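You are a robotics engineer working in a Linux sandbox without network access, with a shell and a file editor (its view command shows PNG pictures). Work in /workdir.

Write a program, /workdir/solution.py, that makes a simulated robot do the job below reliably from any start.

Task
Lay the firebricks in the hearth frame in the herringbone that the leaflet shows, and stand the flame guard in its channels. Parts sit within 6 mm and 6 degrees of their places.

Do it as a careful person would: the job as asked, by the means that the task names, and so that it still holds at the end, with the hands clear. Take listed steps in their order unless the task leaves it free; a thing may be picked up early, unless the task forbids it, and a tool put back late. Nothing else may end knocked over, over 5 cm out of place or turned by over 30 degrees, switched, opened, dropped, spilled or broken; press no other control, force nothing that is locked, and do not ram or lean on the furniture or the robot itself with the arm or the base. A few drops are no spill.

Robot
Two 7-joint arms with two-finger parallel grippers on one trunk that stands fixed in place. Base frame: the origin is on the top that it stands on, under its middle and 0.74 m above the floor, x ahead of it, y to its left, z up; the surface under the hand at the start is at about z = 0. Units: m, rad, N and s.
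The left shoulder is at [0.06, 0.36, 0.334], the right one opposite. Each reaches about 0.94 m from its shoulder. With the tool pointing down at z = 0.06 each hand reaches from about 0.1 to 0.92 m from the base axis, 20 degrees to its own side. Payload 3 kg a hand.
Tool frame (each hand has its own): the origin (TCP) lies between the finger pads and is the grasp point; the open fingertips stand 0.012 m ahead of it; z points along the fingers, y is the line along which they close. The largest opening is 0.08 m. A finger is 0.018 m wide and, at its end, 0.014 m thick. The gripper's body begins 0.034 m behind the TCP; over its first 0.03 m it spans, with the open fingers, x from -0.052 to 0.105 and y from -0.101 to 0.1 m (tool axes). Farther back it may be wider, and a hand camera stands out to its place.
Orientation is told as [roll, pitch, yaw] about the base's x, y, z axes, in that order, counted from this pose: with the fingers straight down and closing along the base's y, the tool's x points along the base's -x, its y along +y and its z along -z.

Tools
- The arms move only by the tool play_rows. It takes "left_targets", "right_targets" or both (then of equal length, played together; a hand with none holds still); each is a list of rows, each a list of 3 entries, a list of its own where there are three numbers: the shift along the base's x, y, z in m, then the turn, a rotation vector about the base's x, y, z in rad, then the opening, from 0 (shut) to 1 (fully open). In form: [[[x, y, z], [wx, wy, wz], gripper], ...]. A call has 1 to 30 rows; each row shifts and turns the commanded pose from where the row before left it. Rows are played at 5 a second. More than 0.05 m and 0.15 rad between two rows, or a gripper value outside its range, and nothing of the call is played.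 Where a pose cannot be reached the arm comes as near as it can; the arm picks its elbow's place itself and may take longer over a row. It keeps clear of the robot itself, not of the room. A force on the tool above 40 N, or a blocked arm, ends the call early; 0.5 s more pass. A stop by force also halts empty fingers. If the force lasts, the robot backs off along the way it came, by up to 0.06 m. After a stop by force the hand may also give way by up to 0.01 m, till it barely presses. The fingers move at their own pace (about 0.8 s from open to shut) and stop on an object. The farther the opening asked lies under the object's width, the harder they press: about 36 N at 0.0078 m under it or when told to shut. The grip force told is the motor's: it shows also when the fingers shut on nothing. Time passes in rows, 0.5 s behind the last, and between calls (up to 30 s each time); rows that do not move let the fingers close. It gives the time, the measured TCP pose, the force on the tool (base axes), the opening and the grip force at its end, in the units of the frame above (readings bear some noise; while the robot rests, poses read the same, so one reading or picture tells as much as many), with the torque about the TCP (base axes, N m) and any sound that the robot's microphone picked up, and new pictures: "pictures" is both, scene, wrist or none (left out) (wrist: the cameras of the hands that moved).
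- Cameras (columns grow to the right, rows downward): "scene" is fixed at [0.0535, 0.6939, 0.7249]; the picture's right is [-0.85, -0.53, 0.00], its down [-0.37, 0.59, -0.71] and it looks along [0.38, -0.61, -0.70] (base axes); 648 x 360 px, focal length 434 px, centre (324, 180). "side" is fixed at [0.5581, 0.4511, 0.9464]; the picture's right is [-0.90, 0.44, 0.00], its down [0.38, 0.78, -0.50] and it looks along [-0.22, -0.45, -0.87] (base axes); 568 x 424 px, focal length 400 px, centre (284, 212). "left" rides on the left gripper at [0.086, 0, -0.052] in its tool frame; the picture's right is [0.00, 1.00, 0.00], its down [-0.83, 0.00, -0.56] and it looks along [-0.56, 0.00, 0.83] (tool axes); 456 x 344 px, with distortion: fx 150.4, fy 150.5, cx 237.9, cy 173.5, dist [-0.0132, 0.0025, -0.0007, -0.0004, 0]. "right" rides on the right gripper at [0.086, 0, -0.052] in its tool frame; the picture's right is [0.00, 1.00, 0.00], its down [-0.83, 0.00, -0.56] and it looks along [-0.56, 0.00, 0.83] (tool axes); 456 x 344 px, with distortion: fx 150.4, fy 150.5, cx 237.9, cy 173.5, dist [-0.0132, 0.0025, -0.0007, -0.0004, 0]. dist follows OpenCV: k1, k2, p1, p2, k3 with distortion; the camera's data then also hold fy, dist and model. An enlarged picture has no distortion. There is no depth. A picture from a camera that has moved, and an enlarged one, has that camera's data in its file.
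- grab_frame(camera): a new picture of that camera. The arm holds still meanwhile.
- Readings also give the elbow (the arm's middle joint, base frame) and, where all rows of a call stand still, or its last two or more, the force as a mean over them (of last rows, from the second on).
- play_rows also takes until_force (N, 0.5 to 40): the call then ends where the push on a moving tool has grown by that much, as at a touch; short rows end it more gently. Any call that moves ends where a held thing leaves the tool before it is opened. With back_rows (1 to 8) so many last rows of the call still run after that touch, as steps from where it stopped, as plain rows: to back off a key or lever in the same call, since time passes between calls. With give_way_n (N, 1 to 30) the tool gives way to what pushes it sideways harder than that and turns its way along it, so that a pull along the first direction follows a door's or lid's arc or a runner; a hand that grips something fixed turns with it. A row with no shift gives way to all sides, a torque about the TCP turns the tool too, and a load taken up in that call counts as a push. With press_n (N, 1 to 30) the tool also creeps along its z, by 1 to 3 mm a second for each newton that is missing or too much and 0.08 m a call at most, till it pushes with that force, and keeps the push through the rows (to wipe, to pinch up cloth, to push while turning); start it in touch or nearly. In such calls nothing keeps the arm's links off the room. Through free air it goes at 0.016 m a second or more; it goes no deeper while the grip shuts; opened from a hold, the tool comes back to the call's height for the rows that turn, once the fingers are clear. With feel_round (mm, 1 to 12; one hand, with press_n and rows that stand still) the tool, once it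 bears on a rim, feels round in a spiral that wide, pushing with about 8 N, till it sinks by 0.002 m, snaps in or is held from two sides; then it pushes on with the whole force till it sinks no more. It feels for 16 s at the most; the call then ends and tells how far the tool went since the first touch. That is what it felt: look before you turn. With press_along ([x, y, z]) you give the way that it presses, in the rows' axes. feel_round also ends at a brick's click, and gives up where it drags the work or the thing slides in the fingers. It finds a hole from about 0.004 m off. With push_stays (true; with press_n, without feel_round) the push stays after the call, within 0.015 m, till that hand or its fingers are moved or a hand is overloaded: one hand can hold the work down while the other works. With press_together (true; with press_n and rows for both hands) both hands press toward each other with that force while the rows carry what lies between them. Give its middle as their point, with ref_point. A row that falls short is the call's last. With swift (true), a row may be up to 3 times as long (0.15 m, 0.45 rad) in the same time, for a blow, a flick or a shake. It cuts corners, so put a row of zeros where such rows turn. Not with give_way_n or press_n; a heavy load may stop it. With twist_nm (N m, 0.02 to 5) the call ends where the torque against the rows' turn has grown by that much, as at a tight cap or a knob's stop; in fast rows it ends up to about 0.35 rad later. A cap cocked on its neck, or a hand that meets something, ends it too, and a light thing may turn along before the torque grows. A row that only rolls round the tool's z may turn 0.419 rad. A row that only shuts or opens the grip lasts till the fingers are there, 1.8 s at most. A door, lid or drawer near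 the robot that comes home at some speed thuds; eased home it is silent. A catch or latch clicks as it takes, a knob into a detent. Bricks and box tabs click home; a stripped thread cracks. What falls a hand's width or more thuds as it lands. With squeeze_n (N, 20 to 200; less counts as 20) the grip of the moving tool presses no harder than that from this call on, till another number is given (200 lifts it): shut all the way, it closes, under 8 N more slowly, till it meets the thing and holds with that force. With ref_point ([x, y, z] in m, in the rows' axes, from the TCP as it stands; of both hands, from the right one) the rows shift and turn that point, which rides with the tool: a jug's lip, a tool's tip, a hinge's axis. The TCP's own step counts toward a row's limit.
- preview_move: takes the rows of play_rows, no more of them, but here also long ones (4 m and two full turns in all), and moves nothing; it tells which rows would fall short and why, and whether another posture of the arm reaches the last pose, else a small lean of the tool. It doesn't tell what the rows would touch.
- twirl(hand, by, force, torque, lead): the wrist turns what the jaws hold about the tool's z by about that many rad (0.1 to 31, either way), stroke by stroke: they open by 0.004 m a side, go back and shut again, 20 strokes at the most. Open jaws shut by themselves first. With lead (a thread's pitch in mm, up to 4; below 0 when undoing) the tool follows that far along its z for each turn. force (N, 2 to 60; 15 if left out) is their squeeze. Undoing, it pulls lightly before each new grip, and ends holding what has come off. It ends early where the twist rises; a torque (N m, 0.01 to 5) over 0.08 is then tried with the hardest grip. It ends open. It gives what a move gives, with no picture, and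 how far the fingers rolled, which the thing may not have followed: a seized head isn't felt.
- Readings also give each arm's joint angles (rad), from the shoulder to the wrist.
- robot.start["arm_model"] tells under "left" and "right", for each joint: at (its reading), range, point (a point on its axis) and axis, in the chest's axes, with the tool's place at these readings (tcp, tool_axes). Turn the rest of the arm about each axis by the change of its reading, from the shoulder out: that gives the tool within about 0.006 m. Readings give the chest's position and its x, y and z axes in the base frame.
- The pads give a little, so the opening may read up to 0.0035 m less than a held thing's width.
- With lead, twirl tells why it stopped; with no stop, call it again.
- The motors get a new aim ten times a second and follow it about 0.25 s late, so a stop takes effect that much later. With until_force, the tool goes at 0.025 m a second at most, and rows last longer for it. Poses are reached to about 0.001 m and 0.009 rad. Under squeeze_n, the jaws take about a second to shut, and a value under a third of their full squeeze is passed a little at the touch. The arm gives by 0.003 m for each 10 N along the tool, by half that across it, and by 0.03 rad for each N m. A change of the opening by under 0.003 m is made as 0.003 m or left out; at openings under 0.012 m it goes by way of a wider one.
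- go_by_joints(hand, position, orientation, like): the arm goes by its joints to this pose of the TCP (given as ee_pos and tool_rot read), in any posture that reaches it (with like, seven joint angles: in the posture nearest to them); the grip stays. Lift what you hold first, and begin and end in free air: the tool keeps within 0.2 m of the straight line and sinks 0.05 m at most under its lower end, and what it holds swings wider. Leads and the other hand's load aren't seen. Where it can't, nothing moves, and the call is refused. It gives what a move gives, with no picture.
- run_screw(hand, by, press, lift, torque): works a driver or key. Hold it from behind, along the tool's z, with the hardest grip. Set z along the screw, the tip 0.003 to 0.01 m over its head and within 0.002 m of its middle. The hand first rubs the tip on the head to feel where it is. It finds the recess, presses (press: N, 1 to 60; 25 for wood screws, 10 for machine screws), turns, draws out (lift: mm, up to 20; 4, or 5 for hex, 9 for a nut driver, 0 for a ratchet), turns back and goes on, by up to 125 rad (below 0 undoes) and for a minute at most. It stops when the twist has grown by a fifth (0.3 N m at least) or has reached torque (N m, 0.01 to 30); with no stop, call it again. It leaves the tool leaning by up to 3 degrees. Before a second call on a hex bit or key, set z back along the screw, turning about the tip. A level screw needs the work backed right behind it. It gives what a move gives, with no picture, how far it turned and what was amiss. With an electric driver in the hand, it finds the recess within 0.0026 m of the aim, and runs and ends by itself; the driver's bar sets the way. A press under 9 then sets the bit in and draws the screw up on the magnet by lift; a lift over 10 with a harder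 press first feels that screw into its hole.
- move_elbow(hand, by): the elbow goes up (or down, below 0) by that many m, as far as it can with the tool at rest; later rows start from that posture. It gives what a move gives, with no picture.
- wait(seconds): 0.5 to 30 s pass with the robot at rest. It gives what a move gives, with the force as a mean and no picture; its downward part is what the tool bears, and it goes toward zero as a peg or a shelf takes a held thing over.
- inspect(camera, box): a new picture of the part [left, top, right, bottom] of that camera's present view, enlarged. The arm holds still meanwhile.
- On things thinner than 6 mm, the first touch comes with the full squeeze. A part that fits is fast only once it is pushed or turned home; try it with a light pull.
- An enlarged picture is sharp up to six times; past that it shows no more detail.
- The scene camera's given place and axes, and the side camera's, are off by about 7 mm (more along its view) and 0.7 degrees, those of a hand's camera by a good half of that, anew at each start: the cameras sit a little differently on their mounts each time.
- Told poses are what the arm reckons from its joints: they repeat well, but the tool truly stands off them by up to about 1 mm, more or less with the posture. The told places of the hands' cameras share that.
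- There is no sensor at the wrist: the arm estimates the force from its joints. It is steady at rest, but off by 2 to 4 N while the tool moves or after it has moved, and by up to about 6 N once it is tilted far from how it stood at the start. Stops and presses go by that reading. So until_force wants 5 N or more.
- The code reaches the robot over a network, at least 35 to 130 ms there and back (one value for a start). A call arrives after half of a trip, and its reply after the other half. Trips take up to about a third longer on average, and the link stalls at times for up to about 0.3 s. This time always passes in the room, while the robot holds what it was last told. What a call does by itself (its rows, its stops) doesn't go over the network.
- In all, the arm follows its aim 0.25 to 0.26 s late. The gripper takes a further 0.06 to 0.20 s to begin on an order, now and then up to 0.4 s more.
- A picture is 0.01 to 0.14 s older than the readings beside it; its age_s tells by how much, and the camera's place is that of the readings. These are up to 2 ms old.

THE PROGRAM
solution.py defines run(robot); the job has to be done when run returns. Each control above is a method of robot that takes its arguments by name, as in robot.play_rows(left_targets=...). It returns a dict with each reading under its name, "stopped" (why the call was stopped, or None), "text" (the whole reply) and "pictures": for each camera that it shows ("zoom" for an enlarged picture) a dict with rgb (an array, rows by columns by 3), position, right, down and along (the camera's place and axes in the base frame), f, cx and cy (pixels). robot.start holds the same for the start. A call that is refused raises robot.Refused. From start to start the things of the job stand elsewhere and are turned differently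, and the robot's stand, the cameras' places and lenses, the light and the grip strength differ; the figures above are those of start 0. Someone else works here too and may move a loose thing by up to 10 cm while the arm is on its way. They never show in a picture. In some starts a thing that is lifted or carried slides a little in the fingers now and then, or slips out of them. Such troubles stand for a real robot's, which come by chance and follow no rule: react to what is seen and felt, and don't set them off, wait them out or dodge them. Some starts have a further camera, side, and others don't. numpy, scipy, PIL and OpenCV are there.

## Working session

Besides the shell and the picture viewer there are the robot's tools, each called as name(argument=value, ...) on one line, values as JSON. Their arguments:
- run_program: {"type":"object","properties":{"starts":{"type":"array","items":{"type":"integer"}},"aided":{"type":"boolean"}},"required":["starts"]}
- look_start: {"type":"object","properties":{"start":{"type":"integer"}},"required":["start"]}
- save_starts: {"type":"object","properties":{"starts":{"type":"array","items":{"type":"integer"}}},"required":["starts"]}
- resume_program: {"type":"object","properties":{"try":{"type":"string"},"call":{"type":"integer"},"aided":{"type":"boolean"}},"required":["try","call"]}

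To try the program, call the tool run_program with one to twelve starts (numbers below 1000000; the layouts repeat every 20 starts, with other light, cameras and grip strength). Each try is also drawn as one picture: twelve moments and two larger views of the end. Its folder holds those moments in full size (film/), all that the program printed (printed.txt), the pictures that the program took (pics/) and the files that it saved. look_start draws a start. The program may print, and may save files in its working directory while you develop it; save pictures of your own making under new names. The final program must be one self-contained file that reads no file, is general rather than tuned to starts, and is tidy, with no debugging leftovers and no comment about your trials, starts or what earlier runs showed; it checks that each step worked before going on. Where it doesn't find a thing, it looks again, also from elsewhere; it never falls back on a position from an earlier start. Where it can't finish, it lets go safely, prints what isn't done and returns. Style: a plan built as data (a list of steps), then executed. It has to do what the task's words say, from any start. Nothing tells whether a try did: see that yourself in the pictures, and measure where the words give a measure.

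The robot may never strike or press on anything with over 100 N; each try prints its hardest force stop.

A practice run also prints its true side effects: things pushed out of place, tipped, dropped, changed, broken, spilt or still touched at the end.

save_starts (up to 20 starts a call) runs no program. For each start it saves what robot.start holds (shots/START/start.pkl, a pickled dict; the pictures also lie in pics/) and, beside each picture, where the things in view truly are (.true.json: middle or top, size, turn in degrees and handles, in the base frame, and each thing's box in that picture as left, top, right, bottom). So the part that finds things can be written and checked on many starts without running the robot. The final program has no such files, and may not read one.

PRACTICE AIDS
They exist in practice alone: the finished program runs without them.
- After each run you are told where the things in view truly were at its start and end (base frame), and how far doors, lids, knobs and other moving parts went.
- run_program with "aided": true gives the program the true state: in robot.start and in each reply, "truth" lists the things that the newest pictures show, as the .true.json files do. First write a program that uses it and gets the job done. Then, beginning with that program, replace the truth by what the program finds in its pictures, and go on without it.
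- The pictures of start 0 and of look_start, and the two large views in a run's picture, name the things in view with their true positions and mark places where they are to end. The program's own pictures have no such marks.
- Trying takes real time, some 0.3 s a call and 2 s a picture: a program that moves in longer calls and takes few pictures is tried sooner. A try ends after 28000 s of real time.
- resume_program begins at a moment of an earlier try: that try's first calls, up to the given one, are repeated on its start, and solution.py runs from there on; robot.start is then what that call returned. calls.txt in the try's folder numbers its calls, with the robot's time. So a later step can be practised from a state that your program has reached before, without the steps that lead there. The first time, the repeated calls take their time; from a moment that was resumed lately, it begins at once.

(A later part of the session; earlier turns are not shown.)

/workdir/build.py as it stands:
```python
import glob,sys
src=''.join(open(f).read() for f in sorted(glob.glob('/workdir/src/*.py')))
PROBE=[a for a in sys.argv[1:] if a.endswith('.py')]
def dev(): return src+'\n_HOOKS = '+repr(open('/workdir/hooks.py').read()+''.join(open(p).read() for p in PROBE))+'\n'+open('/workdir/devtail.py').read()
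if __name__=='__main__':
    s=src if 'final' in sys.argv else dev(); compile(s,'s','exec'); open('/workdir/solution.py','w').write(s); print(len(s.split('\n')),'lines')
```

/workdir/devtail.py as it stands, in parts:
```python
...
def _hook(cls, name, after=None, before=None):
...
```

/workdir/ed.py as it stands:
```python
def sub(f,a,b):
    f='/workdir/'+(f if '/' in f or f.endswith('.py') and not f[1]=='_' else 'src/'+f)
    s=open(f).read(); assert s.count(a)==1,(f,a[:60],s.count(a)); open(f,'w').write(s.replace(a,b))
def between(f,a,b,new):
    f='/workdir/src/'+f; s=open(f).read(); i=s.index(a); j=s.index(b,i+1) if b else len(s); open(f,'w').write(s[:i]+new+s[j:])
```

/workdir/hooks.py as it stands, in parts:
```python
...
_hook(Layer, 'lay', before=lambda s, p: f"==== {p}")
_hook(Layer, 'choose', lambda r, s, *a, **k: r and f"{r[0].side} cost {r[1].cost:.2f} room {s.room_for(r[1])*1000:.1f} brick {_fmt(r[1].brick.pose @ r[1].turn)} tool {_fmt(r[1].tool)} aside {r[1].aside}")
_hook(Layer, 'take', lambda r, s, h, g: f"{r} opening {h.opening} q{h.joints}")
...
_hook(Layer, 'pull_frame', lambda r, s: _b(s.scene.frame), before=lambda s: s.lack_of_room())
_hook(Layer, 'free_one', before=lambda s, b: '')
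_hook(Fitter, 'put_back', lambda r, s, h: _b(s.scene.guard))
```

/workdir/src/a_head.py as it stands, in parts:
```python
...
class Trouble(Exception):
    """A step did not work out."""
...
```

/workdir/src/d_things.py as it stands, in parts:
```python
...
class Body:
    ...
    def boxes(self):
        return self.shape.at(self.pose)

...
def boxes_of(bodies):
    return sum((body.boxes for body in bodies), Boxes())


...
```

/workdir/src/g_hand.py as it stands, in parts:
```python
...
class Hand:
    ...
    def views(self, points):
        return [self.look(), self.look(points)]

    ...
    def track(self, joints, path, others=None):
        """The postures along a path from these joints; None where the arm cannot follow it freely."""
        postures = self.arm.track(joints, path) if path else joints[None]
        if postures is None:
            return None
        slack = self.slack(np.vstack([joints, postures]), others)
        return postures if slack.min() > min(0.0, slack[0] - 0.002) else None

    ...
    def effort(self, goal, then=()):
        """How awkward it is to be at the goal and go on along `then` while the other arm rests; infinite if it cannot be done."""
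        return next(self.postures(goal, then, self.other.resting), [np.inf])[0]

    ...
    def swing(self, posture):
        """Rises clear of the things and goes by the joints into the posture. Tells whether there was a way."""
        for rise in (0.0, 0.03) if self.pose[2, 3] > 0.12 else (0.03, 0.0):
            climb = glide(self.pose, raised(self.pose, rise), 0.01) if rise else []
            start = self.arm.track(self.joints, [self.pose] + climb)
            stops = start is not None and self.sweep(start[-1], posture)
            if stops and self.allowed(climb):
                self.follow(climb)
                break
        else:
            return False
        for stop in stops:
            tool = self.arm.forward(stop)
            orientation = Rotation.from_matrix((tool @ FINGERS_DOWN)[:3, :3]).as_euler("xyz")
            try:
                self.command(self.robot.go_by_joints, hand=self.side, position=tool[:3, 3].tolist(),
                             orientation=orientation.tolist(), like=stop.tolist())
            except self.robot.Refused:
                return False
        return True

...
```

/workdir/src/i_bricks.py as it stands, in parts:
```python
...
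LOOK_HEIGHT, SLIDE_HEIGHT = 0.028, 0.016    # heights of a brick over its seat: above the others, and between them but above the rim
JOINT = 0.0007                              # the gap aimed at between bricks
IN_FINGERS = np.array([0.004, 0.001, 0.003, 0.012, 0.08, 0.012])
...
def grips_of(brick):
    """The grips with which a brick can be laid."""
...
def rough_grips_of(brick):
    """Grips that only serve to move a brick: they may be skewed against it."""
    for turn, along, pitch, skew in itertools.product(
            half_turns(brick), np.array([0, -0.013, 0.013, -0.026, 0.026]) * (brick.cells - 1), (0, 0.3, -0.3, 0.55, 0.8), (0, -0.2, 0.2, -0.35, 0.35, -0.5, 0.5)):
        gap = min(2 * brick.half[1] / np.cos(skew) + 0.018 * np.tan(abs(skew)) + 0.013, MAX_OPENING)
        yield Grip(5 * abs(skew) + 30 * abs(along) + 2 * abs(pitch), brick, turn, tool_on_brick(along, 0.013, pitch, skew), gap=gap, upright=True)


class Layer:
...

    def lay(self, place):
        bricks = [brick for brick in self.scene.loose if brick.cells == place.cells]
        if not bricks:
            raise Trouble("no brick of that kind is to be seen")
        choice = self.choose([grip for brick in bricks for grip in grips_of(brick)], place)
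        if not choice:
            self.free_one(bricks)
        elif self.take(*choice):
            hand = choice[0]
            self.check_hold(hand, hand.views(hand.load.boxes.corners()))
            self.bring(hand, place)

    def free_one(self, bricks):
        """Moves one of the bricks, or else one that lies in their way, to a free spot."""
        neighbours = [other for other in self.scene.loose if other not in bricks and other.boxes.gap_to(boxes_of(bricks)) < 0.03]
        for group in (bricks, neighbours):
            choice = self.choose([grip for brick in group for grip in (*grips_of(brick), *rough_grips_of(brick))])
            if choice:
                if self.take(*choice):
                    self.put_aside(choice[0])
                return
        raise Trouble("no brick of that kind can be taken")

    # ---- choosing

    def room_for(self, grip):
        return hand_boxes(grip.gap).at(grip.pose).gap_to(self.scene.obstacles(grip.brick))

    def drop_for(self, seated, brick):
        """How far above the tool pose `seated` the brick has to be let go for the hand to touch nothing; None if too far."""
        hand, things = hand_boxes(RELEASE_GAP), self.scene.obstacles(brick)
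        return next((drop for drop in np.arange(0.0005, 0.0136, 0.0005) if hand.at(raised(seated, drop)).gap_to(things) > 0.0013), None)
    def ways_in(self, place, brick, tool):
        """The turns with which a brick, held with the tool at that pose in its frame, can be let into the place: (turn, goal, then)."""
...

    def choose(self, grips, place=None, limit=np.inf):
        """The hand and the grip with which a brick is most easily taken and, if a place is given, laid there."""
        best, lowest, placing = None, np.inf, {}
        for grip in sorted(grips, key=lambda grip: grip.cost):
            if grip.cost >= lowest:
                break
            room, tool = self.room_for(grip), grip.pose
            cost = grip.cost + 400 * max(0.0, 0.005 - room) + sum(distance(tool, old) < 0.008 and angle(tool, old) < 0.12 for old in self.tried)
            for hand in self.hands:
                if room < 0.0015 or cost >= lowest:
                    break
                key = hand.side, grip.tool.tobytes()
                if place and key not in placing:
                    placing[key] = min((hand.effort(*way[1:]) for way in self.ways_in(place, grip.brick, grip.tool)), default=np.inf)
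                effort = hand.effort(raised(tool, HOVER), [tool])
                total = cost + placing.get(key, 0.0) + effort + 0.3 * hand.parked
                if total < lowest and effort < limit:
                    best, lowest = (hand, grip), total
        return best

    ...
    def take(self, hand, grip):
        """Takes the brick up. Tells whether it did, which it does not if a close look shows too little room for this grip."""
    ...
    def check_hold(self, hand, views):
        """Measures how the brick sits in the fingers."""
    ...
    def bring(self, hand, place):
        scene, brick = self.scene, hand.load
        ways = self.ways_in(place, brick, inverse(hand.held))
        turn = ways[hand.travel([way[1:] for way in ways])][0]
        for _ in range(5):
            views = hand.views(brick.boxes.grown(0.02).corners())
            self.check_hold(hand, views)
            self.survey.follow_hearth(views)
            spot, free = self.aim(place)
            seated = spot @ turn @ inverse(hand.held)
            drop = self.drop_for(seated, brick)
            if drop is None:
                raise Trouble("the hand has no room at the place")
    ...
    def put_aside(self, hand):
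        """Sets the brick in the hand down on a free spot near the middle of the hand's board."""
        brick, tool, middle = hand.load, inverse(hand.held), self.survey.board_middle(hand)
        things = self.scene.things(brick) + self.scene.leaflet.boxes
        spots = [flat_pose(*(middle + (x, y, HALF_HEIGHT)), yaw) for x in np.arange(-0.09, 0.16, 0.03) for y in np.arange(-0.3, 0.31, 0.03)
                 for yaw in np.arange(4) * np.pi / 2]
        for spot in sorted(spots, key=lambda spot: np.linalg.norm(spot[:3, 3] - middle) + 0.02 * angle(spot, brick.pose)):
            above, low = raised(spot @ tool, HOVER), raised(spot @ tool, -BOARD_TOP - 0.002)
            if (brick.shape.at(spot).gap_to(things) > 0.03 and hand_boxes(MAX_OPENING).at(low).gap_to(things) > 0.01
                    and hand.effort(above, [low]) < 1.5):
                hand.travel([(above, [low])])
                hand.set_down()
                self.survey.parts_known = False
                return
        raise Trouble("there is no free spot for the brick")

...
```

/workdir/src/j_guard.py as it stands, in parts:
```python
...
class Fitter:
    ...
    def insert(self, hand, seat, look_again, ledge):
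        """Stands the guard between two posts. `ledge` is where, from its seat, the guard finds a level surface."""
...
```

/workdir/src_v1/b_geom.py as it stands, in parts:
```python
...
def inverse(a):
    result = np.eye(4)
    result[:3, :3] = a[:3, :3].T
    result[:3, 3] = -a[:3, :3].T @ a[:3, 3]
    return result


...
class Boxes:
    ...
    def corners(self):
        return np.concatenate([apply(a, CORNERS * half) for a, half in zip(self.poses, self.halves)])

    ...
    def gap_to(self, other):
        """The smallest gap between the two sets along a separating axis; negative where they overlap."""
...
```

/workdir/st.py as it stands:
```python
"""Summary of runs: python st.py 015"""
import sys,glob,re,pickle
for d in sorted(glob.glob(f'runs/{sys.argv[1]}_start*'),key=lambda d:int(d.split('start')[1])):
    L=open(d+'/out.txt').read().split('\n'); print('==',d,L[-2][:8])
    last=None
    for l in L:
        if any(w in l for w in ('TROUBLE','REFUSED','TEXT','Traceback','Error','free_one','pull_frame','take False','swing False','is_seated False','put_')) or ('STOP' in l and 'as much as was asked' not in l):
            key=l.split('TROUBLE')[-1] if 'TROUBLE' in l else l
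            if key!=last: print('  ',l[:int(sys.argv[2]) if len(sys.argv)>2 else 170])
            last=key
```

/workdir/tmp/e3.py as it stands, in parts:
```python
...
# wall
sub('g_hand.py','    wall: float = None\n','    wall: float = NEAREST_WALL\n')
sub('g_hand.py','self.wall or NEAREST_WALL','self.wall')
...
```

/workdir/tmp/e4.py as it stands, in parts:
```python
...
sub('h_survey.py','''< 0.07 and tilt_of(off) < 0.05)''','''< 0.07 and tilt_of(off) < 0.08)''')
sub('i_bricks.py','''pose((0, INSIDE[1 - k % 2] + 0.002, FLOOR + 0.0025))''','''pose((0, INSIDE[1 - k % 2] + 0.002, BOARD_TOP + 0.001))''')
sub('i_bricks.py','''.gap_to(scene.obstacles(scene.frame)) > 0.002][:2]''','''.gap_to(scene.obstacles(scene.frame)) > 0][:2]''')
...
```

```bash
cd /workdir && cat src/e_view.py src/f_find.py; cat rp.py; cat tmp/t34.py; cat ed.py
```

```text
# ---------------------------------------------------------------------------------- pictures and edge fits

RED_LEVEL = 0.14
CAMERA = pose((0.086, 0, -0.052)) @ pose(turn=(0, -0.597, 0)) @ pose(turn=(0, 0, np.pi / 2))    # in the tool frame
PALM = Boxes.spanning((-0.028, 0.028, -0.11, 0.11, -0.12, -0.032))
ROUNDING = {"clay": 0.0015, "iron": 0.0, "mirror": 0.0005}      # radius of the edges
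EDGES = [(k, (k + 1) % 3, (k + 2) % 3, s, t) for k in range(3) for s in (-1, 1) for t in (-1, 1)]


@dataclass(eq=False)
class Correction:
    """What a camera's told pose is off by: for all its pictures (its mount), or for those from one pose (its stance)."""
    pose: np.ndarray = field(default_factory=lambda: np.eye(4))


def redness_of(rgb):
    """About 0.28 higher on the bricks than on wood, iron and stone, in light and in shade."""
    log = np.log(cv2.GaussianBlur(np.asarray(rgb, np.float32), (0, 0), 1.0) + 12)
    return log[..., 0] - 1.55 * log[..., 1] + 0.55 * log[..., 2]


def aimed_at(point, yaw, pitch, reach):
    """The tool pose from which the hand camera has the point in the middle of its picture, `reach` away."""
    tool = tool_pose(0, 0, 0, yaw, pitch)
    return shifted(tool, point - apply(tool @ CAMERA, (0, 0, reach)))


class View:
    """An undistorted picture of a hand camera with its colour cast; `hand` are the parts of the hand that stand in its way."""

    def __init__(self, picture, cast, mount, stance, hand):
        self.told = pose(picture["position"])
        self.told[:3, :3] = Rotation.from_matrix(np.array([picture["right"], picture["down"], picture["along"]]).T).as_matrix()
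        self.mount, self.stance, self.hand = mount, stance, hand
        self.focal, self.centre = picture["f"], np.array([picture["cx"], picture["cy"]]) - 0.5
        self.rgb = cv2.GaussianBlur(np.asarray(picture["rgb"], np.float32), (0, 0), 0.7)
        self.redness = redness_of(picture["rgb"]) - cast
        self.grey = self.rgb.mean(2)
        self.size = np.array(self.grey.shape[::-1])

    @property
    def camera(self):
        return self.told @ self.stance.pose @ self.mount.pose

    @property
    def eye(self):
        return self.camera[:3, 3]

    def project(self, points):
        """Pixels of points, and their depths."""
        local = apply(inverse(self.camera), points)
        return self.focal * local[..., :2] / np.maximum(local[..., 2:], 1e-3) + self.centre, local[..., 2]

    def rays(self, pixels):
        pixels = np.asarray(pixels, float)
        return np.concatenate([(pixels - self.centre) / self.focal, np.ones_like(pixels[..., :1])], -1) @ self.camera[:3, :3].T

    def at_height(self, pixels, z):
        """The points at height z that the pixels show."""
        rays = self.rays(pixels)
        return self.eye + rays * ((z - self.eye[2]) / np.minimum(rays[..., 2], -1e-3))[..., None]

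    def shows(self, points, hiders, border=2.0):
        """Which points lie in the picture and are not behind the hand or the hiders."""
        pixels, depth = self.project(points)
        inside = (depth > 0.02) & ((pixels >= border) & (pixels <= self.size - 1 - border)).all(-1)
        inside[inside] = ~(self.hand + hiders).hide(points[inside], self.eye)
        return inside


def read(image, pixels):
    """The image's values at pixels (..., 2)."""
    flat = np.asarray(pixels, np.float32).reshape(-1, 2)
    padded = np.resize(flat, (len(flat) // 1000 + 1, 1000, 2))
    values = cv2.remap(image, padded, None, cv2.INTER_LINEAR, borderMode=cv2.BORDER_REPLICATE)
    return values.reshape(-1, *image.shape[2:])[:len(flat)].reshape(pixels.shape[:-1] + image.shape[2:])


def edge_samples(view, body, others):
    """Points on the body's edges that the view shows: points, normals in the picture, and which are outline."""
    eye, samples, boxes = view.eye, [], body.boxes
    for a, half in zip(boxes.poses, boxes.halves):
        for k, i, j, s, t in EDGES:
            middle = a[:3, 3] + s * half[i] * a[:3, i] + t * half[j] * a[:3, j]
            front, back = sorted((s * a[:3, i], t * a[:3, j]), key=lambda normal: (normal @ (eye - middle) <= 0, -normal[2]))
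            sight, scale = unit(eye - middle), view.focal / np.linalg.norm(eye - middle)
            outline = back @ sight <= 0
            narrowest = 2 * scale * min(s * a[:3, i] @ sight * half[j], t * a[:3, j] @ sight * half[i])
            count = int(min(40 + 200 * half[k], (half[k] - 0.001) * scale / 2))
            if front @ sight <= 0 or count < 2 or (not outline and (body.finish == "iron" or narrowest < 4)):
                continue
            across = np.cross(a[:3, k], sight)
            bulge = unit(across * np.sign(across @ (front + back)) if outline else front + back)
            line = middle + np.linspace(-1, 1, count + 2)[1:-1, None] * (half[k] - 0.001) * a[:3, k]
            samples.append(np.c_[line, np.tile(np.r_[ROUNDING[body.finish] * (bulge - front - back), a[:3, k], back, outline], (count, 1))])
    sharp, inset, along, outward, outline = np.split(np.concatenate(samples or [np.zeros((0, 13))]), [3, 6, 9, 12], axis=1)
    pixels, depth = view.project(sharp)
    normals = unit(view.project(sharp + 1e-4 * along)[0] - pixels + 1e-12)[:, ::-1] * (1, -1)
    normals *= np.sign(((view.project(sharp + 1e-4 * outward)[0] - pixels) * normals).sum(1))[:, None]
    keep = view.shows(sharp + 0.0003 * unit(eye - sharp), others + boxes.grown(-0.0002), 4)
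    tests = [(view.hand, 2.5, 1.0)]
    if body.finish == "iron":
        tests += [(boxes, 0.2, 1.6), (boxes + others, 2.5, 1.6), (others, -3.0, 1.6)]
    for things, aside, beyond in tests:
        keep[keep] = ~things.hide(eye + view.rays((pixels + aside * normals)[keep]) * beyond * depth[keep, None], eye)
    return (sharp + inset)[keep], normals[keep], outline[keep, 0] > 0


def find_edges(view, pixels, normals, outline, finish, reach):
    """For each pixel, the offset along its normal of the most fitting edge, and that edge's strength (0 to 1)."""
    step, flank = 0.5, 6
    offsets = np.arange(-np.ceil(reach) - 3.5, np.ceil(reach) + 3.51, step)
    lines = pixels[:, None] + offsets[:, None] * normals[:, None]
    strips = lines + np.array([-1.5, 0, 1.5])[:, None, None, None] * (normals[:, ::-1] * (1, -1))[:, None]
    rgb, redness = read(view.rgb, strips).mean(0), read(view.redness, strips).mean(0)
    slope = np.gradient(rgb, step, axis=1)
    steep = np.linalg.norm(slope, axis=2)
    inner, outer = (np.clip((np.roll(redness, n, 1) - RED_LEVEL) / 0.12 + 0.5, 0, 1) for n in (flank, -flank))
    contrast = steep / (np.maximum(np.roll(rgb, flank, 1), np.roll(rgb, -flank, 1)).mean(2) + 20)
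    darker = slope.sum(2) < 0
    if finish == "clay":
        against_other = inner * (1 - outer) * np.minimum(contrast / 0.04, 1) * (0.8 + np.minimum(contrast, 0.4) / 2)
        against_red = inner * np.minimum(contrast / 0.15, 1) * np.where(darker, 1.0, 0.7)
        score = np.where(outline[:, None], np.maximum(against_other, 0.55 * against_red), 0.8 * against_red * outer)
    elif finish == "iron":
        score = ~darker * (1 - inner) * np.minimum(contrast / 0.3, 1)
    else:
        score = np.minimum(contrast / 0.12, 1)
    peak = (steep >= np.roll(steep, 1, 1)) & (steep > np.roll(steep, -1, 1)) & (np.abs(offsets) <= reach)
    best = (peak * score * np.exp(-0.7 * (offsets / reach) ** 2)).argmax(1).clip(1, len(offsets) - 2)
    rows = np.arange(len(pixels))
    before, at, after = (steep[rows, best + n] for n in (-1, 0, 1))
    fine = 0.5 * (before - after) / np.minimum(before - 2 * at + after, -1e-6)
    return offsets[best] + step * fine.clip(-1, 1), (peak * score)[rows, best]


def spread(across, height, lean, yaw):
    """Standard deviations of a pose, in its own axes: shifts along x, y, z and turns about them."""
    return np.array([across, across, height, lean, lean, yaw])


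STANCE_ERROR = spread(0.0005, 0.0005, 0.0015, 0.0015)
MOUNT_ERROR = spread(0.004, 0.005, 0.01, 0.01)
BLEED = 0.3             # pixels by which a bright ground eats into an outline


def agreement(bodies):
    """The share of the bodies' edge points that their last fit found, less a little where there were few."""
    return sum(body.match * body.seen for body in bodies) / (sum(body.seen for body in bodies) + 10)


def fit_edges(views, spreads, hiders, search, carrier=None):
    """Moves bodies so that their edges lie on those in the views, looking `search` metres to either side.

    `spreads` gives the uncertainty of each body, and of each camera correction that is to be fitted along.
    A `carrier` is one of the bodies on which all the others ride.
    Sets each body's `seen`, the number of edge points in view, and `match`, the share of them that were found.
    """
    parts = list(spreads)
    bodies = [part for part in parts if isinstance(part, Body)]
    prior = 1 / np.concatenate(list(spreads.values())) ** 2
    moved = np.zeros(len(prior))
    for body in bodies:
        body.match, body.seen = 0.0, 0
    for share in (1.0, 0.7, 0.45, 0.25, 0.12, 0.0):
        found = []
        for body in bodies:
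            others = boxes_of(b for b in bodies if b is not body) + hiders
            for view in views:
                if not view.shows(apply(body.pose, FILLING * np.abs(body.shape.corners()).max(0)), Boxes(), -20).any():
                    continue
                points, normals, outline = edge_samples(view, body, others)
                if not len(points):
                    continue
                pixels, depth = view.project(points)
                reach = float(np.clip(share * search * view.focal / np.median(depth), 2.5, 40))
                miss, strength = find_edges(view, pixels, normals, outline, body.finish, reach)
                miss += outline * BLEED * (body.finish != "mirror")
                pull = np.c_[normals * view.focal, -((pixels - view.centre) * normals).sum(1)] / depth[:, None]
                pull = pull @ view.camera[:3, :3].T
                row = np.zeros((len(points), len(parts), 6))
                for part in (body, carrier, view.stance, view.mount):
                    if part in spreads:
                        axes, sign = (part.pose, 1) if part in bodies else (view.camera, -1)
                        local = sign * pull @ axes[:3, :3]
                        row[:, parts.index(part)] = np.c_[local, np.cross(apply(inverse(axes), points), local)]
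                found.append((row.reshape(len(points), -1), miss, strength, outline, np.full(len(points), parts.index(body)),
                              np.full(len(points), 0.3 * reach)))
        if not found:
            return
        rows, misses, strengths, outlines, owners, scales = map(np.concatenate, zip(*found))
        change = np.zeros(len(prior))
        for loosen in (3.0, 2.0, 1.4, 1.0, 1.0):
            trust = strengths / (1 + ((misses - rows @ change) / (loosen * scales)) ** 2) ** 1.5 / 1.5 ** 2
            change = np.linalg.solve(rows.T @ (trust[:, None] * rows) + np.diag(prior), rows.T @ (trust * misses) - prior * moved)
        moved += change
        for part, (shift, turn) in zip(parts, change.reshape(-1, 2, 3)):
            step = part.pose @ pose(shift, turn) @ inverse(part.pose)
            for rider in bodies if part is carrier else [part]:
                rider.pose = tidy(step @ rider.pose)
    hits = (np.abs(misses - rows @ change) < 1.8) & (strengths > 0.15)
    for body in bodies:
        own = (owners == parts.index(body)) & (outlines | hits)
        body.seen, body.match = int(own.sum()), float(hits[own].sum() / max(own.sum(), 1))


# ---------------------------------------------------------------------------------- finding things

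GRID = 0.002
WORKTOP = (0.10, 0.66, -0.70, 0.70)


class PlanView:
    """Pictures laid onto a level plane, on a grid whose rows go with x and whose columns go with y."""

    def __init__(self, views, z, hiders, area=WORKTOP):
        x, y = np.meshgrid(np.arange(area[0], area[1], GRID), np.arange(area[2], area[3], GRID), indexing="ij")
        self.views, self.points = views, np.dstack([x, y, np.full(x.shape, z)])
        self.pixels = [view.project(self.points)[0] for view in views]
        self.shown = np.array([view.shows(self.points, hiders) for view in views])

    def layers(self, image_of):
        return np.array([read(image_of(view), pixels) for view, pixels in zip(self.views, self.pixels)])

    @staticmethod
    def agreed(layers, valid, otherwise=0.0):
        """The least value that any valid layer gives."""
        return np.where(valid.any(0), np.where(valid, layers, np.inf).min(0), otherwise).astype(np.float32)

    def mean(self, layers):
        return ((layers * self.shown).sum(0) / np.maximum(self.shown.sum(0), 1)).astype(np.float32)

    def peaks(self, terms, turns, count):
        """The best (score, pose) of a pattern. Each term is (image, weight, spans to cover, spans to leave out)."""
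        size = int(np.hypot(*np.abs([span for term in terms for span in term[2]]).reshape(-1, 2, 2).max((0, 2))) / GRID) + 1
        u, v = np.mgrid[-size:size + 1, -size:size + 1] * GRID
        best, best_turn = np.full(self.points.shape[:2], -9.0), np.zeros(self.points.shape[:2])
        for turn in turns:
            x, y = u * np.cos(turn) + v * np.sin(turn), v * np.cos(turn) - u * np.sin(turn)

            def within(spans):
                return sum((x >= x0) & (x <= x1) & (y >= y0) & (y <= y1) for x0, x1, y0, y1 in spans) > 0

            score = 0
            for image, weight, cover, leave in terms:
                mask = (within(cover) > within(leave)).astype(np.float32)
                score = score + cv2.filter2D(image, -1, weight * mask / mask.sum(), borderType=cv2.BORDER_CONSTANT)
            best_turn[score > best] = turn
            best = np.maximum(best, score)
        tops = np.argwhere(best >= cv2.dilate(best, np.ones((9, 9))))
        tops = tops[np.argsort(-best[tuple(tops.T)])[:count]]
        return [(best[i, j], flat_pose(*self.points[i, j], best_turn[i, j])) for i, j in tops]


def oblong(half_x, half_y, more=0.0):
    return [(-half_x - more, half_x + more, -half_y - more, half_y + more)]


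def darkness(view):
    return np.clip((0.62 - view.grey / np.percentile(view.grey, 75)) / 0.3, 0, 1) * (view.redness < RED_LEVEL)


def clay(view):
    return np.clip((view.redness - RED_LEVEL) / 0.1 + 0.5, 0, 1)


def creases(view):
    log = np.log(view.grey + 15)
    return np.minimum(np.hypot(*np.gradient(log)) / 0.06, 1)


def best_fit(views, bodies, uncertainty, hiders, search):
    """Fits each of the bodies by itself and gives the one whose edges are borne out best."""
    for body, reach in itertools.product(bodies, (search, search / 2)):
        fit_edges(views, {body: uncertainty}, hiders, reach)
    return max(bodies, key=lambda body: agreement([body]))


def frame_guesses(views, hiders):
    """Rough poses that the frame may have: an oblong of iron, or of iron and bricks, with its channels at either side."""
    plan = PlanView(views, 0.014, hiders)
    filled = plan.agreed(np.maximum(plan.layers(darkness), plan.layers(clay)), plan.shown)
    outline = oblong(0.130, 0.114)
    terms = [(filled, 1.0, outline, oblong(0.130, 0.114, -0.008)), (filled, -1.0, oblong(0.130, 0.114, 0.010), outline)]
    _, middle = plan.peaks(terms, np.arange(0, np.pi, 0.04), 1)[0]
    return [middle @ flat_pose(0, 0, -0.014, turn) @ pose((0, back, 0)) for turn in (0, np.pi) for back in (-0.002, -0.009, -0.016)]


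def find_guard(views, hiders, area):
    """The guard where it stands in its holders: a bright line, with a dark post under each end."""
    low, high = (PlanView(views, BOARD_TOP + z, hiders, area) for z in (POST_HEIGHT / 2, 2 * GUARD.halves[0, 2]))
    dark = cv2.morphologyEx(-low.mean(low.layers(lambda view: np.log(view.grey + 15))), cv2.MORPH_TOPHAT, np.ones((15, 15)))
    bright = high.mean([cv2.morphologyEx(layer, cv2.MORPH_TOPHAT, np.ones((5, 5)))
                        for layer in high.layers(lambda view: np.log(view.rgb[..., 2] + 15))])
    ends = [(-0.114, -0.098, -0.005, 0.005), (0.098, 0.114, -0.005, 0.005)]
    terms = [(np.minimum(dark / 0.6, 1), 1.0, ends, []), (np.minimum(dark / 0.6, 1), -1.0, oblong(0.08, 0.01), []),
             (np.minimum(bright / 0.2, 1), 1.0, oblong(0.11, 0.0015), []), (np.minimum(bright / 0.2, 1), -1.0, oblong(0.11, 0.01), oblong(0.11, 0.005))]
    score, top = high.peaks(terms, np.arange(0, np.pi, 0.015), 1)[0]
    return Body(GUARD, raised(top, -GUARD.halves[0, 2]), "mirror", score) if score > 0.3 else None


LOOSE = spread(0.005, 0.006, 0.15, 0.08)


def find_bricks(views, wanted, known, hiders, tops, area=WORKTOP):
    """Bricks other than the known ones whose top faces lie near these heights; `wanted` says how many of each length."""
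    guesses, found, behind = [], [], boxes_of(known)
    for top in tops:
        plan = PlanView(views, top, hiders + behind, area)
        telling = plan.shown.copy()
        for view, layer in zip(views, telling):
            layer[layer] = ~behind.hide(view.at_height(view.project(plan.points[layer])[0], 0.0), view.eye)
        red = plan.layers(clay)
        red = np.where(telling.any(0), plan.agreed(red, telling), 0.6 * plan.agreed(red, plan.shown))
        edges = plan.mean([cv2.dilate(layer, np.ones((2, 2))) for layer in plan.layers(creases)])
        for cells in (c for c in wanted if wanted[c] > 0):
            face = new_brick(cells, np.eye(4)).half[:2]
            terms = [(red, 1.0, oblong(*face, -0.001), []), (red, -0.45, oblong(*face, 0.006), oblong(*face, 0.001)),
                     (edges, 0.4, oblong(*face, 0.0015), oblong(*face, -0.0015)), (edges, -0.4, oblong(*face, -0.005), [])]
            guesses += [(score + 0.1 * cells, new_brick(cells, shifted(at, (0, 0, -HALF_HEIGHT))))
                        for score, at in plan.peaks(terms, np.arange(0, cells * np.pi / 2, np.pi / 40), 8 + 3 * wanted[cells]) if score > 0.4]
    for _, brick in sorted(guesses, key=lambda guess: -guess[0]):
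        if sum(b.cells == brick.cells for b in found) >= wanted[brick.cells] or brick.boxes.gap_to(boxes_of(found)) < -0.008:
            continue
        others = boxes_of(found) + behind
        fit_edges(views, {brick: LOOSE}, hiders + others, 0.007)
        if is_brick(views, brick, hiders + others) and brick.boxes.gap_to(others) > -0.005:
            found.append(brick)
    return found


def is_brick(views, brick, hiders):
    """Whether the views bear out a fitted brick: its edges are there, and its top is red and has no joint."""
    top = apply(brick.pose, FILLING[FILLING[:, 2] > 0] * (brick.half - (0.005, 0.005, -0.0003)))
    reds = np.concatenate([read(view.redness, view.project(top)[0])[view.shows(top, hiders)] for view in views])
    return brick.match > 0.6 and brick.seen > 20 and len(reds) > 30 and (reds > 0.7 * RED_LEVEL).mean() > 0.93


def red_patches(view):
    """The corners of the red patches that might be the leaflet's plan of the hearth, the squarest first."""
    mask = cv2.morphologyEx((view.redness > RED_LEVEL).astype(np.uint8), cv2.MORPH_CLOSE, np.ones((int(view.focal / 100) + 2,) * 2))
    patches = []
    for contour in cv2.findContours(mask, cv2.RETR_EXTERNAL, cv2.CHAIN_APPROX_NONE)[0]:
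        pixels = contour[:, 0].astype(float)
        rays = view.rays(pixels)
        right, up = -rays[:, 1] / rays[:, 0], rays[:, 2] / rays[:, 0]
        corners = pixels[[(s * right + t * up).argmax() for t in (-1, 1) for s in (-1, 1)]]
        corners += 0.5 * np.sign(corners - corners.mean(0))
        points = view.at_height(corners, PANEL[:, 2])
        misfit = np.abs((points - points.mean(0)) - (PANEL - PANEL.mean(0))).max()
        if misfit < 0.02:
            patches.append((misfit, corners))
    return [corners for _, corners in sorted(patches, key=lambda patch: patch[0])]


def leaflet_pose(view, corners):
    points = view.at_height(corners, PANEL[:, 2])
    x, y, _ = points[0] + points[2] - points[1] - points[3]
    turn = flat_pose(0, 0, 0, np.arctan2(-x, y))
    return shifted(turn, points.mean(0) - apply(turn, PANEL.mean(0)))


def read_pattern(view, corners):
    """The places of the bricks, from the light joints in the leaflet's plan; None where they cannot be made out."""
    size = 40
    to_plan = cv2.getPerspectiveTransform(corners.astype(np.float32), np.float32([(0, 0), (COLUMNS, 0), (0, ROWS), (COLUMNS, ROWS)]) * size)
    plan = cv2.warpPerspective(view.rgb[..., 1], to_plan, (COLUMNS * size, ROWS * size))
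    borders = []
    for row, column, (columns, rows) in itertools.product(range(ROWS), range(COLUMNS), ((2, 1), (1, 2))):
        if column + columns <= COLUMNS and row + rows <= ROWS:
            pair = plan[row * size:(row + rows) * size, column * size:(column + columns) * size]
            profile = (pair if columns == 2 else pair.T)[8:-8, size - 12:size + 12].mean(0)
            borders.append((profile[6:-6].max() - np.median(profile), Place(column, row, columns, rows)))
    borders.sort(key=lambda border: border[0])
    places = [place for _, place in borders[:BRICKS[2]]]
    covered = {(p.column + i, p.row + j) for p in places for i in range(p.columns) for j in range(p.rows)}
    if len(covered) < 2 * BRICKS[2] or borders[BRICKS[2]][0] < 1.5 * borders[BRICKS[2] - 1][0]:
        return None
    return places + [Place(i, j, 1, 1) for i in range(COLUMNS) for j in range(ROWS) if (i, j) not in covered]


"""Offline replay: replay(run, upto, cap) runs the dev build on the logged replies."""
import pickle,glob,cv2,numpy as np,sys,os,io,types
sys.path.insert(0,'/workdir')
import build,dv
from dv import mont,draw
class Stop(BaseException): pass
class Replay:
    replay=True
    class Refused(Exception): pass
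    def __init__(s,run,upto=10**9):
        s.start,s.log=pickle.load(open(f'{run}/log.pkl','rb')); s.k=0; s.upto=upto
        z=sorted(glob.glob(f'{run}/pics/*_zoom.png'),key=lambda f:int(os.path.basename(f).split('_')[0]))
        ks=[k for k,c in enumerate(s.log) if c[0]=='inspect']; s.png=dict(zip(ks,z)); assert len(ks)==len(z),(len(ks),len(z))
    def reply(s,k):
        r=dict(s.log[k][2])
        if k in s.png: r['pictures']={'zoom':dict(r['pictures']['zoom'],rgb=cv2.imread(s.png[k])[...,::-1].copy())}
        return r
    def __getattr__(s,name):
        def call(**kw):
            if s.k>=min(s.upto,len(s.log)): raise Stop()
            n,a,r=s.log[s.k]
            if n!=name: print('DIVERGED at',s.k,n,name); raise Stop()
            s.k+=1
            if isinstance(r,str): raise s.Refused(r)
            return s.reply(s.k-1)
        return call
def module(out=None):
    m=types.ModuleType('sol'); sys.modules['sol']=m; exec(compile(build.dev(),'solution.py','exec'),m.__dict__); m._D['out']=out or io.StringIO(); m._D['replay']=True; dv.G=m.__dict__; return m
def replay(run,upto=10**9,out=None,setup=None):
    m=module(out); J=m.Job; box={}
    class Job(J):
        def __init__(s,r): J.__init__(s,r); box['job']=s
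    m.Job=Job
    if setup: setup(m)
    try: m.run(Replay(run,upto))
    except Stop: pass
    return m,box['job']
def view_at(m,R,k,mount,cast=None):
    """The view of log entry k (an inspect call)."""
    r=R.reply(k); side=R.log[k][1]['camera']; p=r['pictures']['zoom']
    if cast is None: cast=float(np.median(m.redness_of(R.start['pictures'][side]['rgb'])))
    v=m.View(p,cast,mount,m.Correction(),m.Boxes())
    v.hand=(m.finger_boxes(next(c[2][side+'_opening'] for c in R.log[k::-1] if side+'_opening' in c[2] and not isinstance(c[2],str))).grown(0.0015)+m.PALM).at(v.told@m.inverse(m.CAMERA)); v.reply=r; v.side=side; return v
import sys,time; sys.path.insert(0,'.')
from rp import *
from dv import TRUTH,true_frame
m=module(); M=m.__dict__; globals().update({k:v for k,v in M.items() if not k.startswith('_')})
R=Replay('runs/015_start9'); LIM=float(sys.argv[1])
PL=[Place(*map(int,p)) for p in '0021 2011 3012 4011 4112 1121 0112 1212 2221 2311 3321 0311'.split()]
for s in map(int,sys.argv[2:]):
    J=Job(R); sc=J.scene; L=J.layer; J.survey.places=PL; t0=time.time()
    for h in J.hands: h.readings[h.side+'_joint angles']=h.resting
    TR={t['name']:t for t in TRUTH[s]}; t=TR.get('firebrick hearth leaflet'); lx,ly=t['centre'][:2] if t else (0.641,-0.05)
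    sc.leaflet=Body(SHEET,flat_pose(lx-0.096,ly,0),'mirror'); sc.wall=ly-WALL_OFFSET
    sc.frame=Body(FRAME,true_frame(TR['hearth frame']),'iron'); g=TR['flame guard']
    sc.guard=Body(GUARD,flat_pose(*g['centre'],np.radians(g['yaw'])),'mirror'); sc.holders=Body(POSTS,sc.guard.pose@inverse(GUARD_IN_POSTS),'iron')
    sc.loose=[new_brick(2 if t['name'][0]=='l' else 1,flat_pose(*t['centre'],np.radians(t['yaw']))) for t in TRUTH[s] if t['name'].endswith('firebrick')]
    pull=L.lack_of_room(); out=[f'pull {pull}']; sc.frame.pose=shifted(sc.frame.pose,(-pull-0.004*(pull>0),0,0))
    for pl in PL:
        B=[b for b in sc.loose if b.cells==pl.cells]
        c=L.choose([g for b in B for g in grips_of(b)],pl,LIM); rough=not c
        if not c: c=L.choose([g for b in B for g in rough_grips_of(b)],None,LIM)
        if not c: out.append(f'FAIL{[b.position[:2].round(3).tolist() for b in B]}'); b=B[0]
        else:
            h,g=c; b=g.brick; e,q=next(h.postures(raised(g.pose,HOVER),[g.pose],h.other.resting))
            if rough or e>1.0: out.append(f"{'R' if rough else ''}{h.side[0]}{b.position[:2].round(2).tolist()} e{e:.1f} c{g.cost:.1f} sl{h.slack(q)*1000:.0f} sk{wrap(yaw_of(g.tool),np.pi):.2f} p{tilt_of(g.tool):.2f}")
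        sc.loose.remove(b); b.pose=sc.frame.pose@pl.pose; sc.laid[pl]=b
    print(s,f'{time.time()-t0:.0f}s',' | '.join(out),flush=True)
def sub(f,a,b):
    f='/workdir/'+(f if '/' in f or f.endswith('.py') and not f[1]=='_' else 'src/'+f)
    s=open(f).read(); assert s.count(a)==1,(f,a[:60],s.count(a)); open(f,'w').write(s.replace(a,b))
def between(f,a,b,new):
    f='/workdir/src/'+f; s=open(f).read(); i=s.index(a); j=s.index(b,i+1) if b else len(s); open(f,'w').write(s[:i]+new+s[j:])
```

View /workdir/start0/pics/000_side.png

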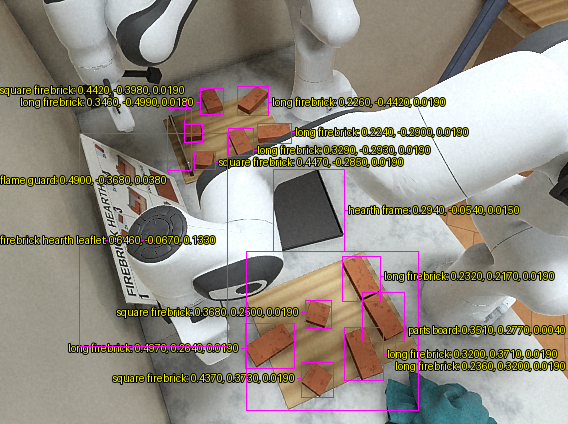

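```bash
cd /workdir && cat > tmp/e40.py <<'EOF'
import sys; sys.path.insert(0,'/workdir')
from ed import *
between('i_bricks.py','    def lay(self, place):','    # ---- choosing','''    def lay(self, place):
        """Lays a brick at the place. If none can be taken for that, moves one of them, or one that is in their way, to a free spot."""
        bricks = [brick for brick in self.scene.loose if brick.cells == place.cells]
        neighbours = [other for other in self.scene.loose if other not in bricks and other.boxes.gap_to(boxes_of(bricks)) < 0.03]
        for group, target, limit in ((bricks, place, EASY), (bricks, None, EASY), (bricks, place, np.inf), (bricks, None, np.inf), (neighbours, None, np.inf)):
            choice = self.choose([grip for brick in group for grip in (*grips_of(brick), *(() if target else rough_grips_of(brick)))], target, limit)
            if choice:
                break
        else:
            raise Trouble("no brick of that kind can be found and taken")
        hand, grip = choice
        if self.take(hand, grip):
            self.bring(hand, place) if target else self.put_aside(hand)

''')
sub('i_bricks.py','''        scene, brick = self.scene, hand.load
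        ways = self.ways_in(place, brick, inverse(hand.held))
''','''        scene, brick = self.scene, hand.load
        self.check_hold(hand, hand.views(brick.boxes.corners()))
        ways = self.ways_in(place, brick, inverse(hand.held))
''')
sub('i_bricks.py','def choose(self, grips, place=None, limit=np.inf):','def choose(self, grips, place, limit):')
sub('i_bricks.py','''if a place is given, laid there."""''','''if a place is given, laid there; None if the effort passes the limit."""''')
sub('i_bricks.py','''JOINT = 0.0007 ''','''EASY = 1.4                                  # the effort up to which the wrist is not turned over
JOINT = 0.0007 ''')
sub('i_bricks.py','and hand.effort(above, [low]) < 1.5','and hand.effort(above, [low]) < EASY')
sub('g_hand.py','''            start = self.arm.track(self.joints, [self.pose] + climb)
''','''            start = self.track(self.joints, [self.pose] + climb)
''')
sub('hooks.py',"_hook(Layer, 'free_one', before=lambda s, b: '')\n","")
sub('hooks.py','''f"{r[0].side} cost''','''f"{'ROUGH ' if not a[1] else ''}{'HARD ' if a[2]>9 else ''}{r[0].side} cost''')
sub('st.py',"'free_one',","'ROUGH','HARD',")
EOF
python tmp/e40.py && python build.py
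```

```text
1854 lines
```

run_program(starts=[14,17,2,3], aided=true)

```text
start 14: the program ran to its end; ended at 793 s after 619 calls; force stops 0; side effects: none; picture: runs/016_start14/film.png
truly, at the start (base frame, m): hearth frame middle [0.396, -0.047, 0.015], turned 178.0 degrees; long firebrick middle [0.345, -0.431, 0.019], turned -90.0 degrees; square firebrick middle [0.436, -0.362, 0.019], turned 105.0 degrees; long firebrick middle [0.345, -0.299, 0.019], turned -90.0 degrees; square firebrick middle [0.444, -0.485, 0.019], turned -174.0 degrees; long firebrick middle [0.207, -0.498, 0.017], turned -62.0 degrees; long firebrick middle [0.209, -0.254, 0.018], turned 89.0 degrees; long firebrick middle [0.338, 0.185, 0.019], turned 116.0 degrees; long firebrick middle [0.312, 0.377, 0.019], turned -6.0 degrees; long firebrick middle [0.211, 0.148, 0.019], turned -81.0 degrees; square firebrick middle [0.49, 0.4, 0.015], turned -146.0 degrees; square firebrick middle [0.502, 0.284, 0.019], turned -60.0 degrees; long firebrick middle [0.212, 0.286, 0.019], turned -150.0 degrees; flame guard middle [0.51, -0.365, 0.038], turned -90.0 degrees; firebrick hearth leaflet middle [0.641, -0.05, 0.133], turned -90.0 degrees; parts board middle [0.375, -0.365, 0.017], turned -90.0 degrees
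truly, at the end (base frame, m): hearth frame middle [0.301, -0.051, 0.015], turned 178.0 degrees; long firebrick middle [0.401, -0.044, 0.015], turned 88.0 degrees; square firebrick middle [0.398, -0.12, 0.015], turned 178.0 degrees; long firebrick middle [0.379, 0.03, 0.015], turned -2.0 degrees; square firebrick middle [0.202, 0.038, 0.015], turned -2.0 degrees; long firebrick middle [0.223, -0.114, 0.015], turned -2.0 degrees; long firebrick middle [0.275, -0.066, 0.015], turned 178.0 degrees; long firebrick middle [0.252, 0.011, 0.015], turned 88.0 degrees; long firebrick middle [0.327, -0.019, 0.015], turned -2.0 degrees; long firebrick middle [0.201, -0.036, 0.015], turned -92.0 degrees; square firebrick middle [0.299, -0.116, 0.015], turned 88.0 degrees; square firebrick middle [0.304, 0.034, 0.015], turned -1.0 degrees; long firebrick middle [0.349, -0.095, 0.015], turned 88.0 degrees; flame guard middle [0.297, -0.156, 0.034], turned -2.0 degrees; parts board middle [0.375, -0.365, 0.017], turned -90.0 degrees
make room for the hand: the fingers have not closed on the frame's rim
lay brick 11: the left hand has lost what it held
The hearth is finished.

start 17: the program ran to its end; ended at 456 s after 379 calls; force stops 0; side effects: none; picture: runs/016_start17/film.png
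truly, at the start (base frame, m): hearth frame middle [0.382, -0.049, 0.015], turned 86.0 degrees; long firebrick middle [0.319, -0.501, 0.017], turned -23.0 degrees; square firebrick middle [0.41, -0.382, 0.019], turned 51.0 degrees; long firebrick middle [0.284, -0.354, 0.019], turned -90.0 degrees; square firebrick middle [0.461, -0.283, 0.019], turned 178.0 degrees; long firebrick middle [0.21, -0.473, 0.019], turned 96.0 degrees; long firebrick middle [0.229, -0.235, 0.019], turned 178.0 degrees; long firebrick middle [0.31, 0.204, 0.019], turned -96.0 degrees; long firebrick middle [0.527, 0.405, 0.011], turned 175.0 degrees; long firebrick middle [0.32, 0.321, 0.019], turned -72.0 degrees; square firebrick middle [0.214, 0.398, 0.019], turned -74.0 degrees; square firebrick middle [0.397, 0.198, 0.019], turned 167.0 degrees; long firebrick middle [0.468, 0.263, 0.019], turned -95.0 degrees; flame guard middle [0.502, -0.352, 0.038], turned -89.0 degrees; firebrick hearth leaflet middle [0.641, -0.05, 0.133], turned -90.0 degrees; parts board middle [0.367, -0.353, 0.017], turned -89.0 degrees
truly, at the end (base frame, m): hearth frame middle [0.382, -0.049, 0.015], turned 86.0 degrees; long firebrick middle [0.316, -0.505, 0.017], turned -22.0 degrees; square firebrick middle [0.411, -0.391, 0.019], turned 49.0 degrees; long firebrick middle [0.286, -0.359, 0.019], turned -92.0 degrees; square firebrick middle [0.465, -0.295, 0.019], turned 176.0 degrees; long firebrick middle [0.208, -0.475, 0.019], turned 94.0 degrees; long firebrick middle [0.236, -0.238, 0.019], turned 176.0 degrees; long firebrick middle [0.31, 0.204, 0.019], turned -96.0 degrees; long firebrick middle [0.462, -0.128, 0.015], turned -94.0 degrees; long firebrick middle [0.32, 0.321, 0.019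], turned -72.0 degrees; square firebrick middle [0.214, 0.398, 0.019], turned -74.0 degrees; square firebrick middle [0.467, -0.053, 0.015], turned 176.0 degrees; long firebrick middle [0.444, -0.002, 0.015], turned 177.0 degrees; flame guard middle [0.504, -0.366, 0.038], turned -91.0 degrees; parts board middle [0.369, -0.362, 0.017], turned -92.0 degrees
lay brick 4: the brick is not where it was
lay brick 4: the brick is not where it was
lay brick 4: the brick is not where it was
lay brick 4: the brick is not where it was
lay brick 4: the brick is not where it was
lay brick 4: the brick is not where it was
Not done: lay brick 4, lay brick 5, lay brick 6, lay brick 7, lay brick 8, lay brick 9, lay brick 10, lay brick 11, lay brick 12, stand the guard, check the hearth

start 2: the program ran to its end; ended at 870 s after 686 calls; force stops 0; side effects: none; picture: runs/016_start2/film.png
truly, at the start (base frame, m): hearth frame middle [0.34, -0.091, 0.015], turned 6.0 degrees; long firebrick middle [0.328, -0.476, 0.019], turned -83.0 degrees; square firebrick middle [0.441, -0.468, 0.019], turned 164.0 degrees; long firebrick middle [0.313, -0.345, 0.019], turned -83.0 degrees; square firebrick middle [0.385, -0.343, 0.019], turned -24.0 degrees; long firebrick middle [0.22, -0.418, 0.019], turned 170.0 degrees; long firebrick middle [0.224, -0.294, 0.019], turned 171.0 degrees; long firebrick middle [0.27, 0.128, 0.019], turned -129.0 degrees; long firebrick middle [0.345, 0.281, 0.019], turned -90.0 degrees; long firebrick middle [0.441, 0.24, 0.019], turned 10.0 degrees; square firebrick middle [0.49, 0.123, 0.019], turned 166.0 degrees; square firebrick middle [0.276, 0.314, 0.019], turned -16.0 degrees; long firebrick middle [0.246, 0.236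, 0.019], turned 0.0 degrees; flame guard middle [0.484, -0.391, 0.038], turned -83.0 degrees; firebrick hearth leaflet middle [0.652, -0.097, 0.133], turned -90.0 degrees; parts board middle [0.35, -0.407, 0.017], turned -83.0 degrees
truly, at the end (base frame, m): hearth frame middle [0.34, -0.092, 0.015], turned 6.0 degrees; long firebrick middle [0.364, -0.075, 0.015], turned 6.0 degrees; square firebrick middle [0.333, -0.027, 0.015], turned -174.0 degrees; long firebrick middle [0.395, -0.147, 0.015], turned -84.0 degrees; square firebrick middle [0.348, -0.176, 0.015], turned 6.0 degrees; long firebrick middle [0.22, -0.418, 0.019], turned 170.0 degrees; long firebrick middle [0.241, -0.113, 0.015], turned -84.0 degrees; long firebrick middle [0.44, -0.09, 0.015], turned -85.0 degrees; long firebrick middle [0.318, -0.13, 0.015], turned -175.0 degrees; long firebrick middle [0.273, -0.184, 0.015], turned 6.0 degrees; square firebrick middle [0.448, -0.165, 0.015], turned 95.0 degrees; square firebrick middle [0.276, 0.314, 0.019], turned -16.0 degrees; long firebrick middle [0.286, -0.057, 0.015], turned -84.0 degrees; flame guard middle [0.484, -0.391, 0.038], turned -83.0 degrees
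lay brick 1: the brick is not where it was
lay brick 1: the left hand has lost what it held
lay brick 9: the left arm finds no way
lay brick 11: the left arm finds no way
lay brick 11: the left arm finds no way
lay brick 11: the left arm finds no way
lay brick 11: the left arm finds no way
Not done: lay brick 11, lay brick 12, stand the guard, check the hearth

start 3: the program ran to its end; ended at 801 s after 705 calls; force stops 0; side effects: none; picture: runs/016_start3/film.png
truly, at the start (base frame, m): hearth frame middle [0.355, -0.08, 0.015], turned 176.0 degrees; long firebrick middle [0.36, -0.503, 0.017], turned -5.0 degrees; square firebrick middle [0.43, -0.415, 0.019], turned -90.0 degrees; long firebrick middle [0.345, -0.299, 0.019], turned -90.0 degrees; square firebrick middle [0.427, -0.293, 0.019], turned -168.0 degrees; long firebrick middle [0.249, -0.411, 0.019], turned 160.0 degrees; long firebrick middle [0.216, -0.273, 0.019], turned 154.0 degrees; long firebrick middle [0.502, 0.354, 0.019], turned -121.0 degrees; long firebrick middle [0.365, 0.324, 0.019], turned -47.0 degrees; long firebrick middle [0.209, 0.212, 0.019], turned -146.0 degrees; square firebrick middle [0.42, 0.205, 0.019], turned 168.0 degrees; square firebrick middle [0.502, 0.241, 0.019], turned 27.0 degrees; long firebrick middle [0.248, 0.335, 0.019], turned -71.0 degrees; flame guard middle [0.51, -0.365, 0.038], turned -90.0 degrees; firebrick hearth leaflet middle [0.646, -0.041, 0.133], turned -91.0 degrees; parts board middle [0.375, -0.365, 0.017], turned -90.0 degrees
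truly, at the end (base frame, m): hearth frame middle [0.355, -0.08, 0.015], turned 176.0 degrees; long firebrick middle [0.36, -0.503, 0.017], turned -5.0 degrees; square firebrick middle [0.43, -0.415, 0.019], turned -90.0 degrees; long firebrick middle [0.31, -0.017, 0.015], turned 87.0 degrees; square firebrick middle [0.26, 0.012, 0.015], turned 176.0 degrees; long firebrick middle [0.384, -0.048, 0.015], turned -5.0 degrees; long firebrick middle [0.329, -0.095, 0.015], turned 176.0 degrees; long firebrick middle [0.434, -0.003, 0.015], turned 175.0 degrees; long firebrick middle [0.257, -0.062, 0.015], turned -94.0 degrees; long firebrick middle [0.456, -0.08, 0.015], turned 85.0 degrees; square firebrick middle [0.35, -0.146, 0.015], turned 176.0 degrees; square firebrick middle [0.36, 0.004, 0.015], turned -3.0 degrees; long firebrick middle [0.402, -0.125, 0.015], turned -94.0 degrees; flame guard middle [0.51, -0.365, 0.038], turned -90.0 degrees; parts board middle [0.375, -0.365, 0.017], turned -90.0 degrees
lay brick 2: the left hand has lost what it held
lay brick 4: the brick is not where it was
lay brick 6: the right hand has lost what it held
lay brick 11: the right arm finds no way
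lay brick 11: the right arm finds no way
lay brick 11: the right arm finds no way
lay brick 11: the right arm finds no way
lay brick 11: the right arm finds no way
lay brick 11: the right arm finds no way
Not done: lay brick 11, lay brick 12, stand the guard, check the hearth
```

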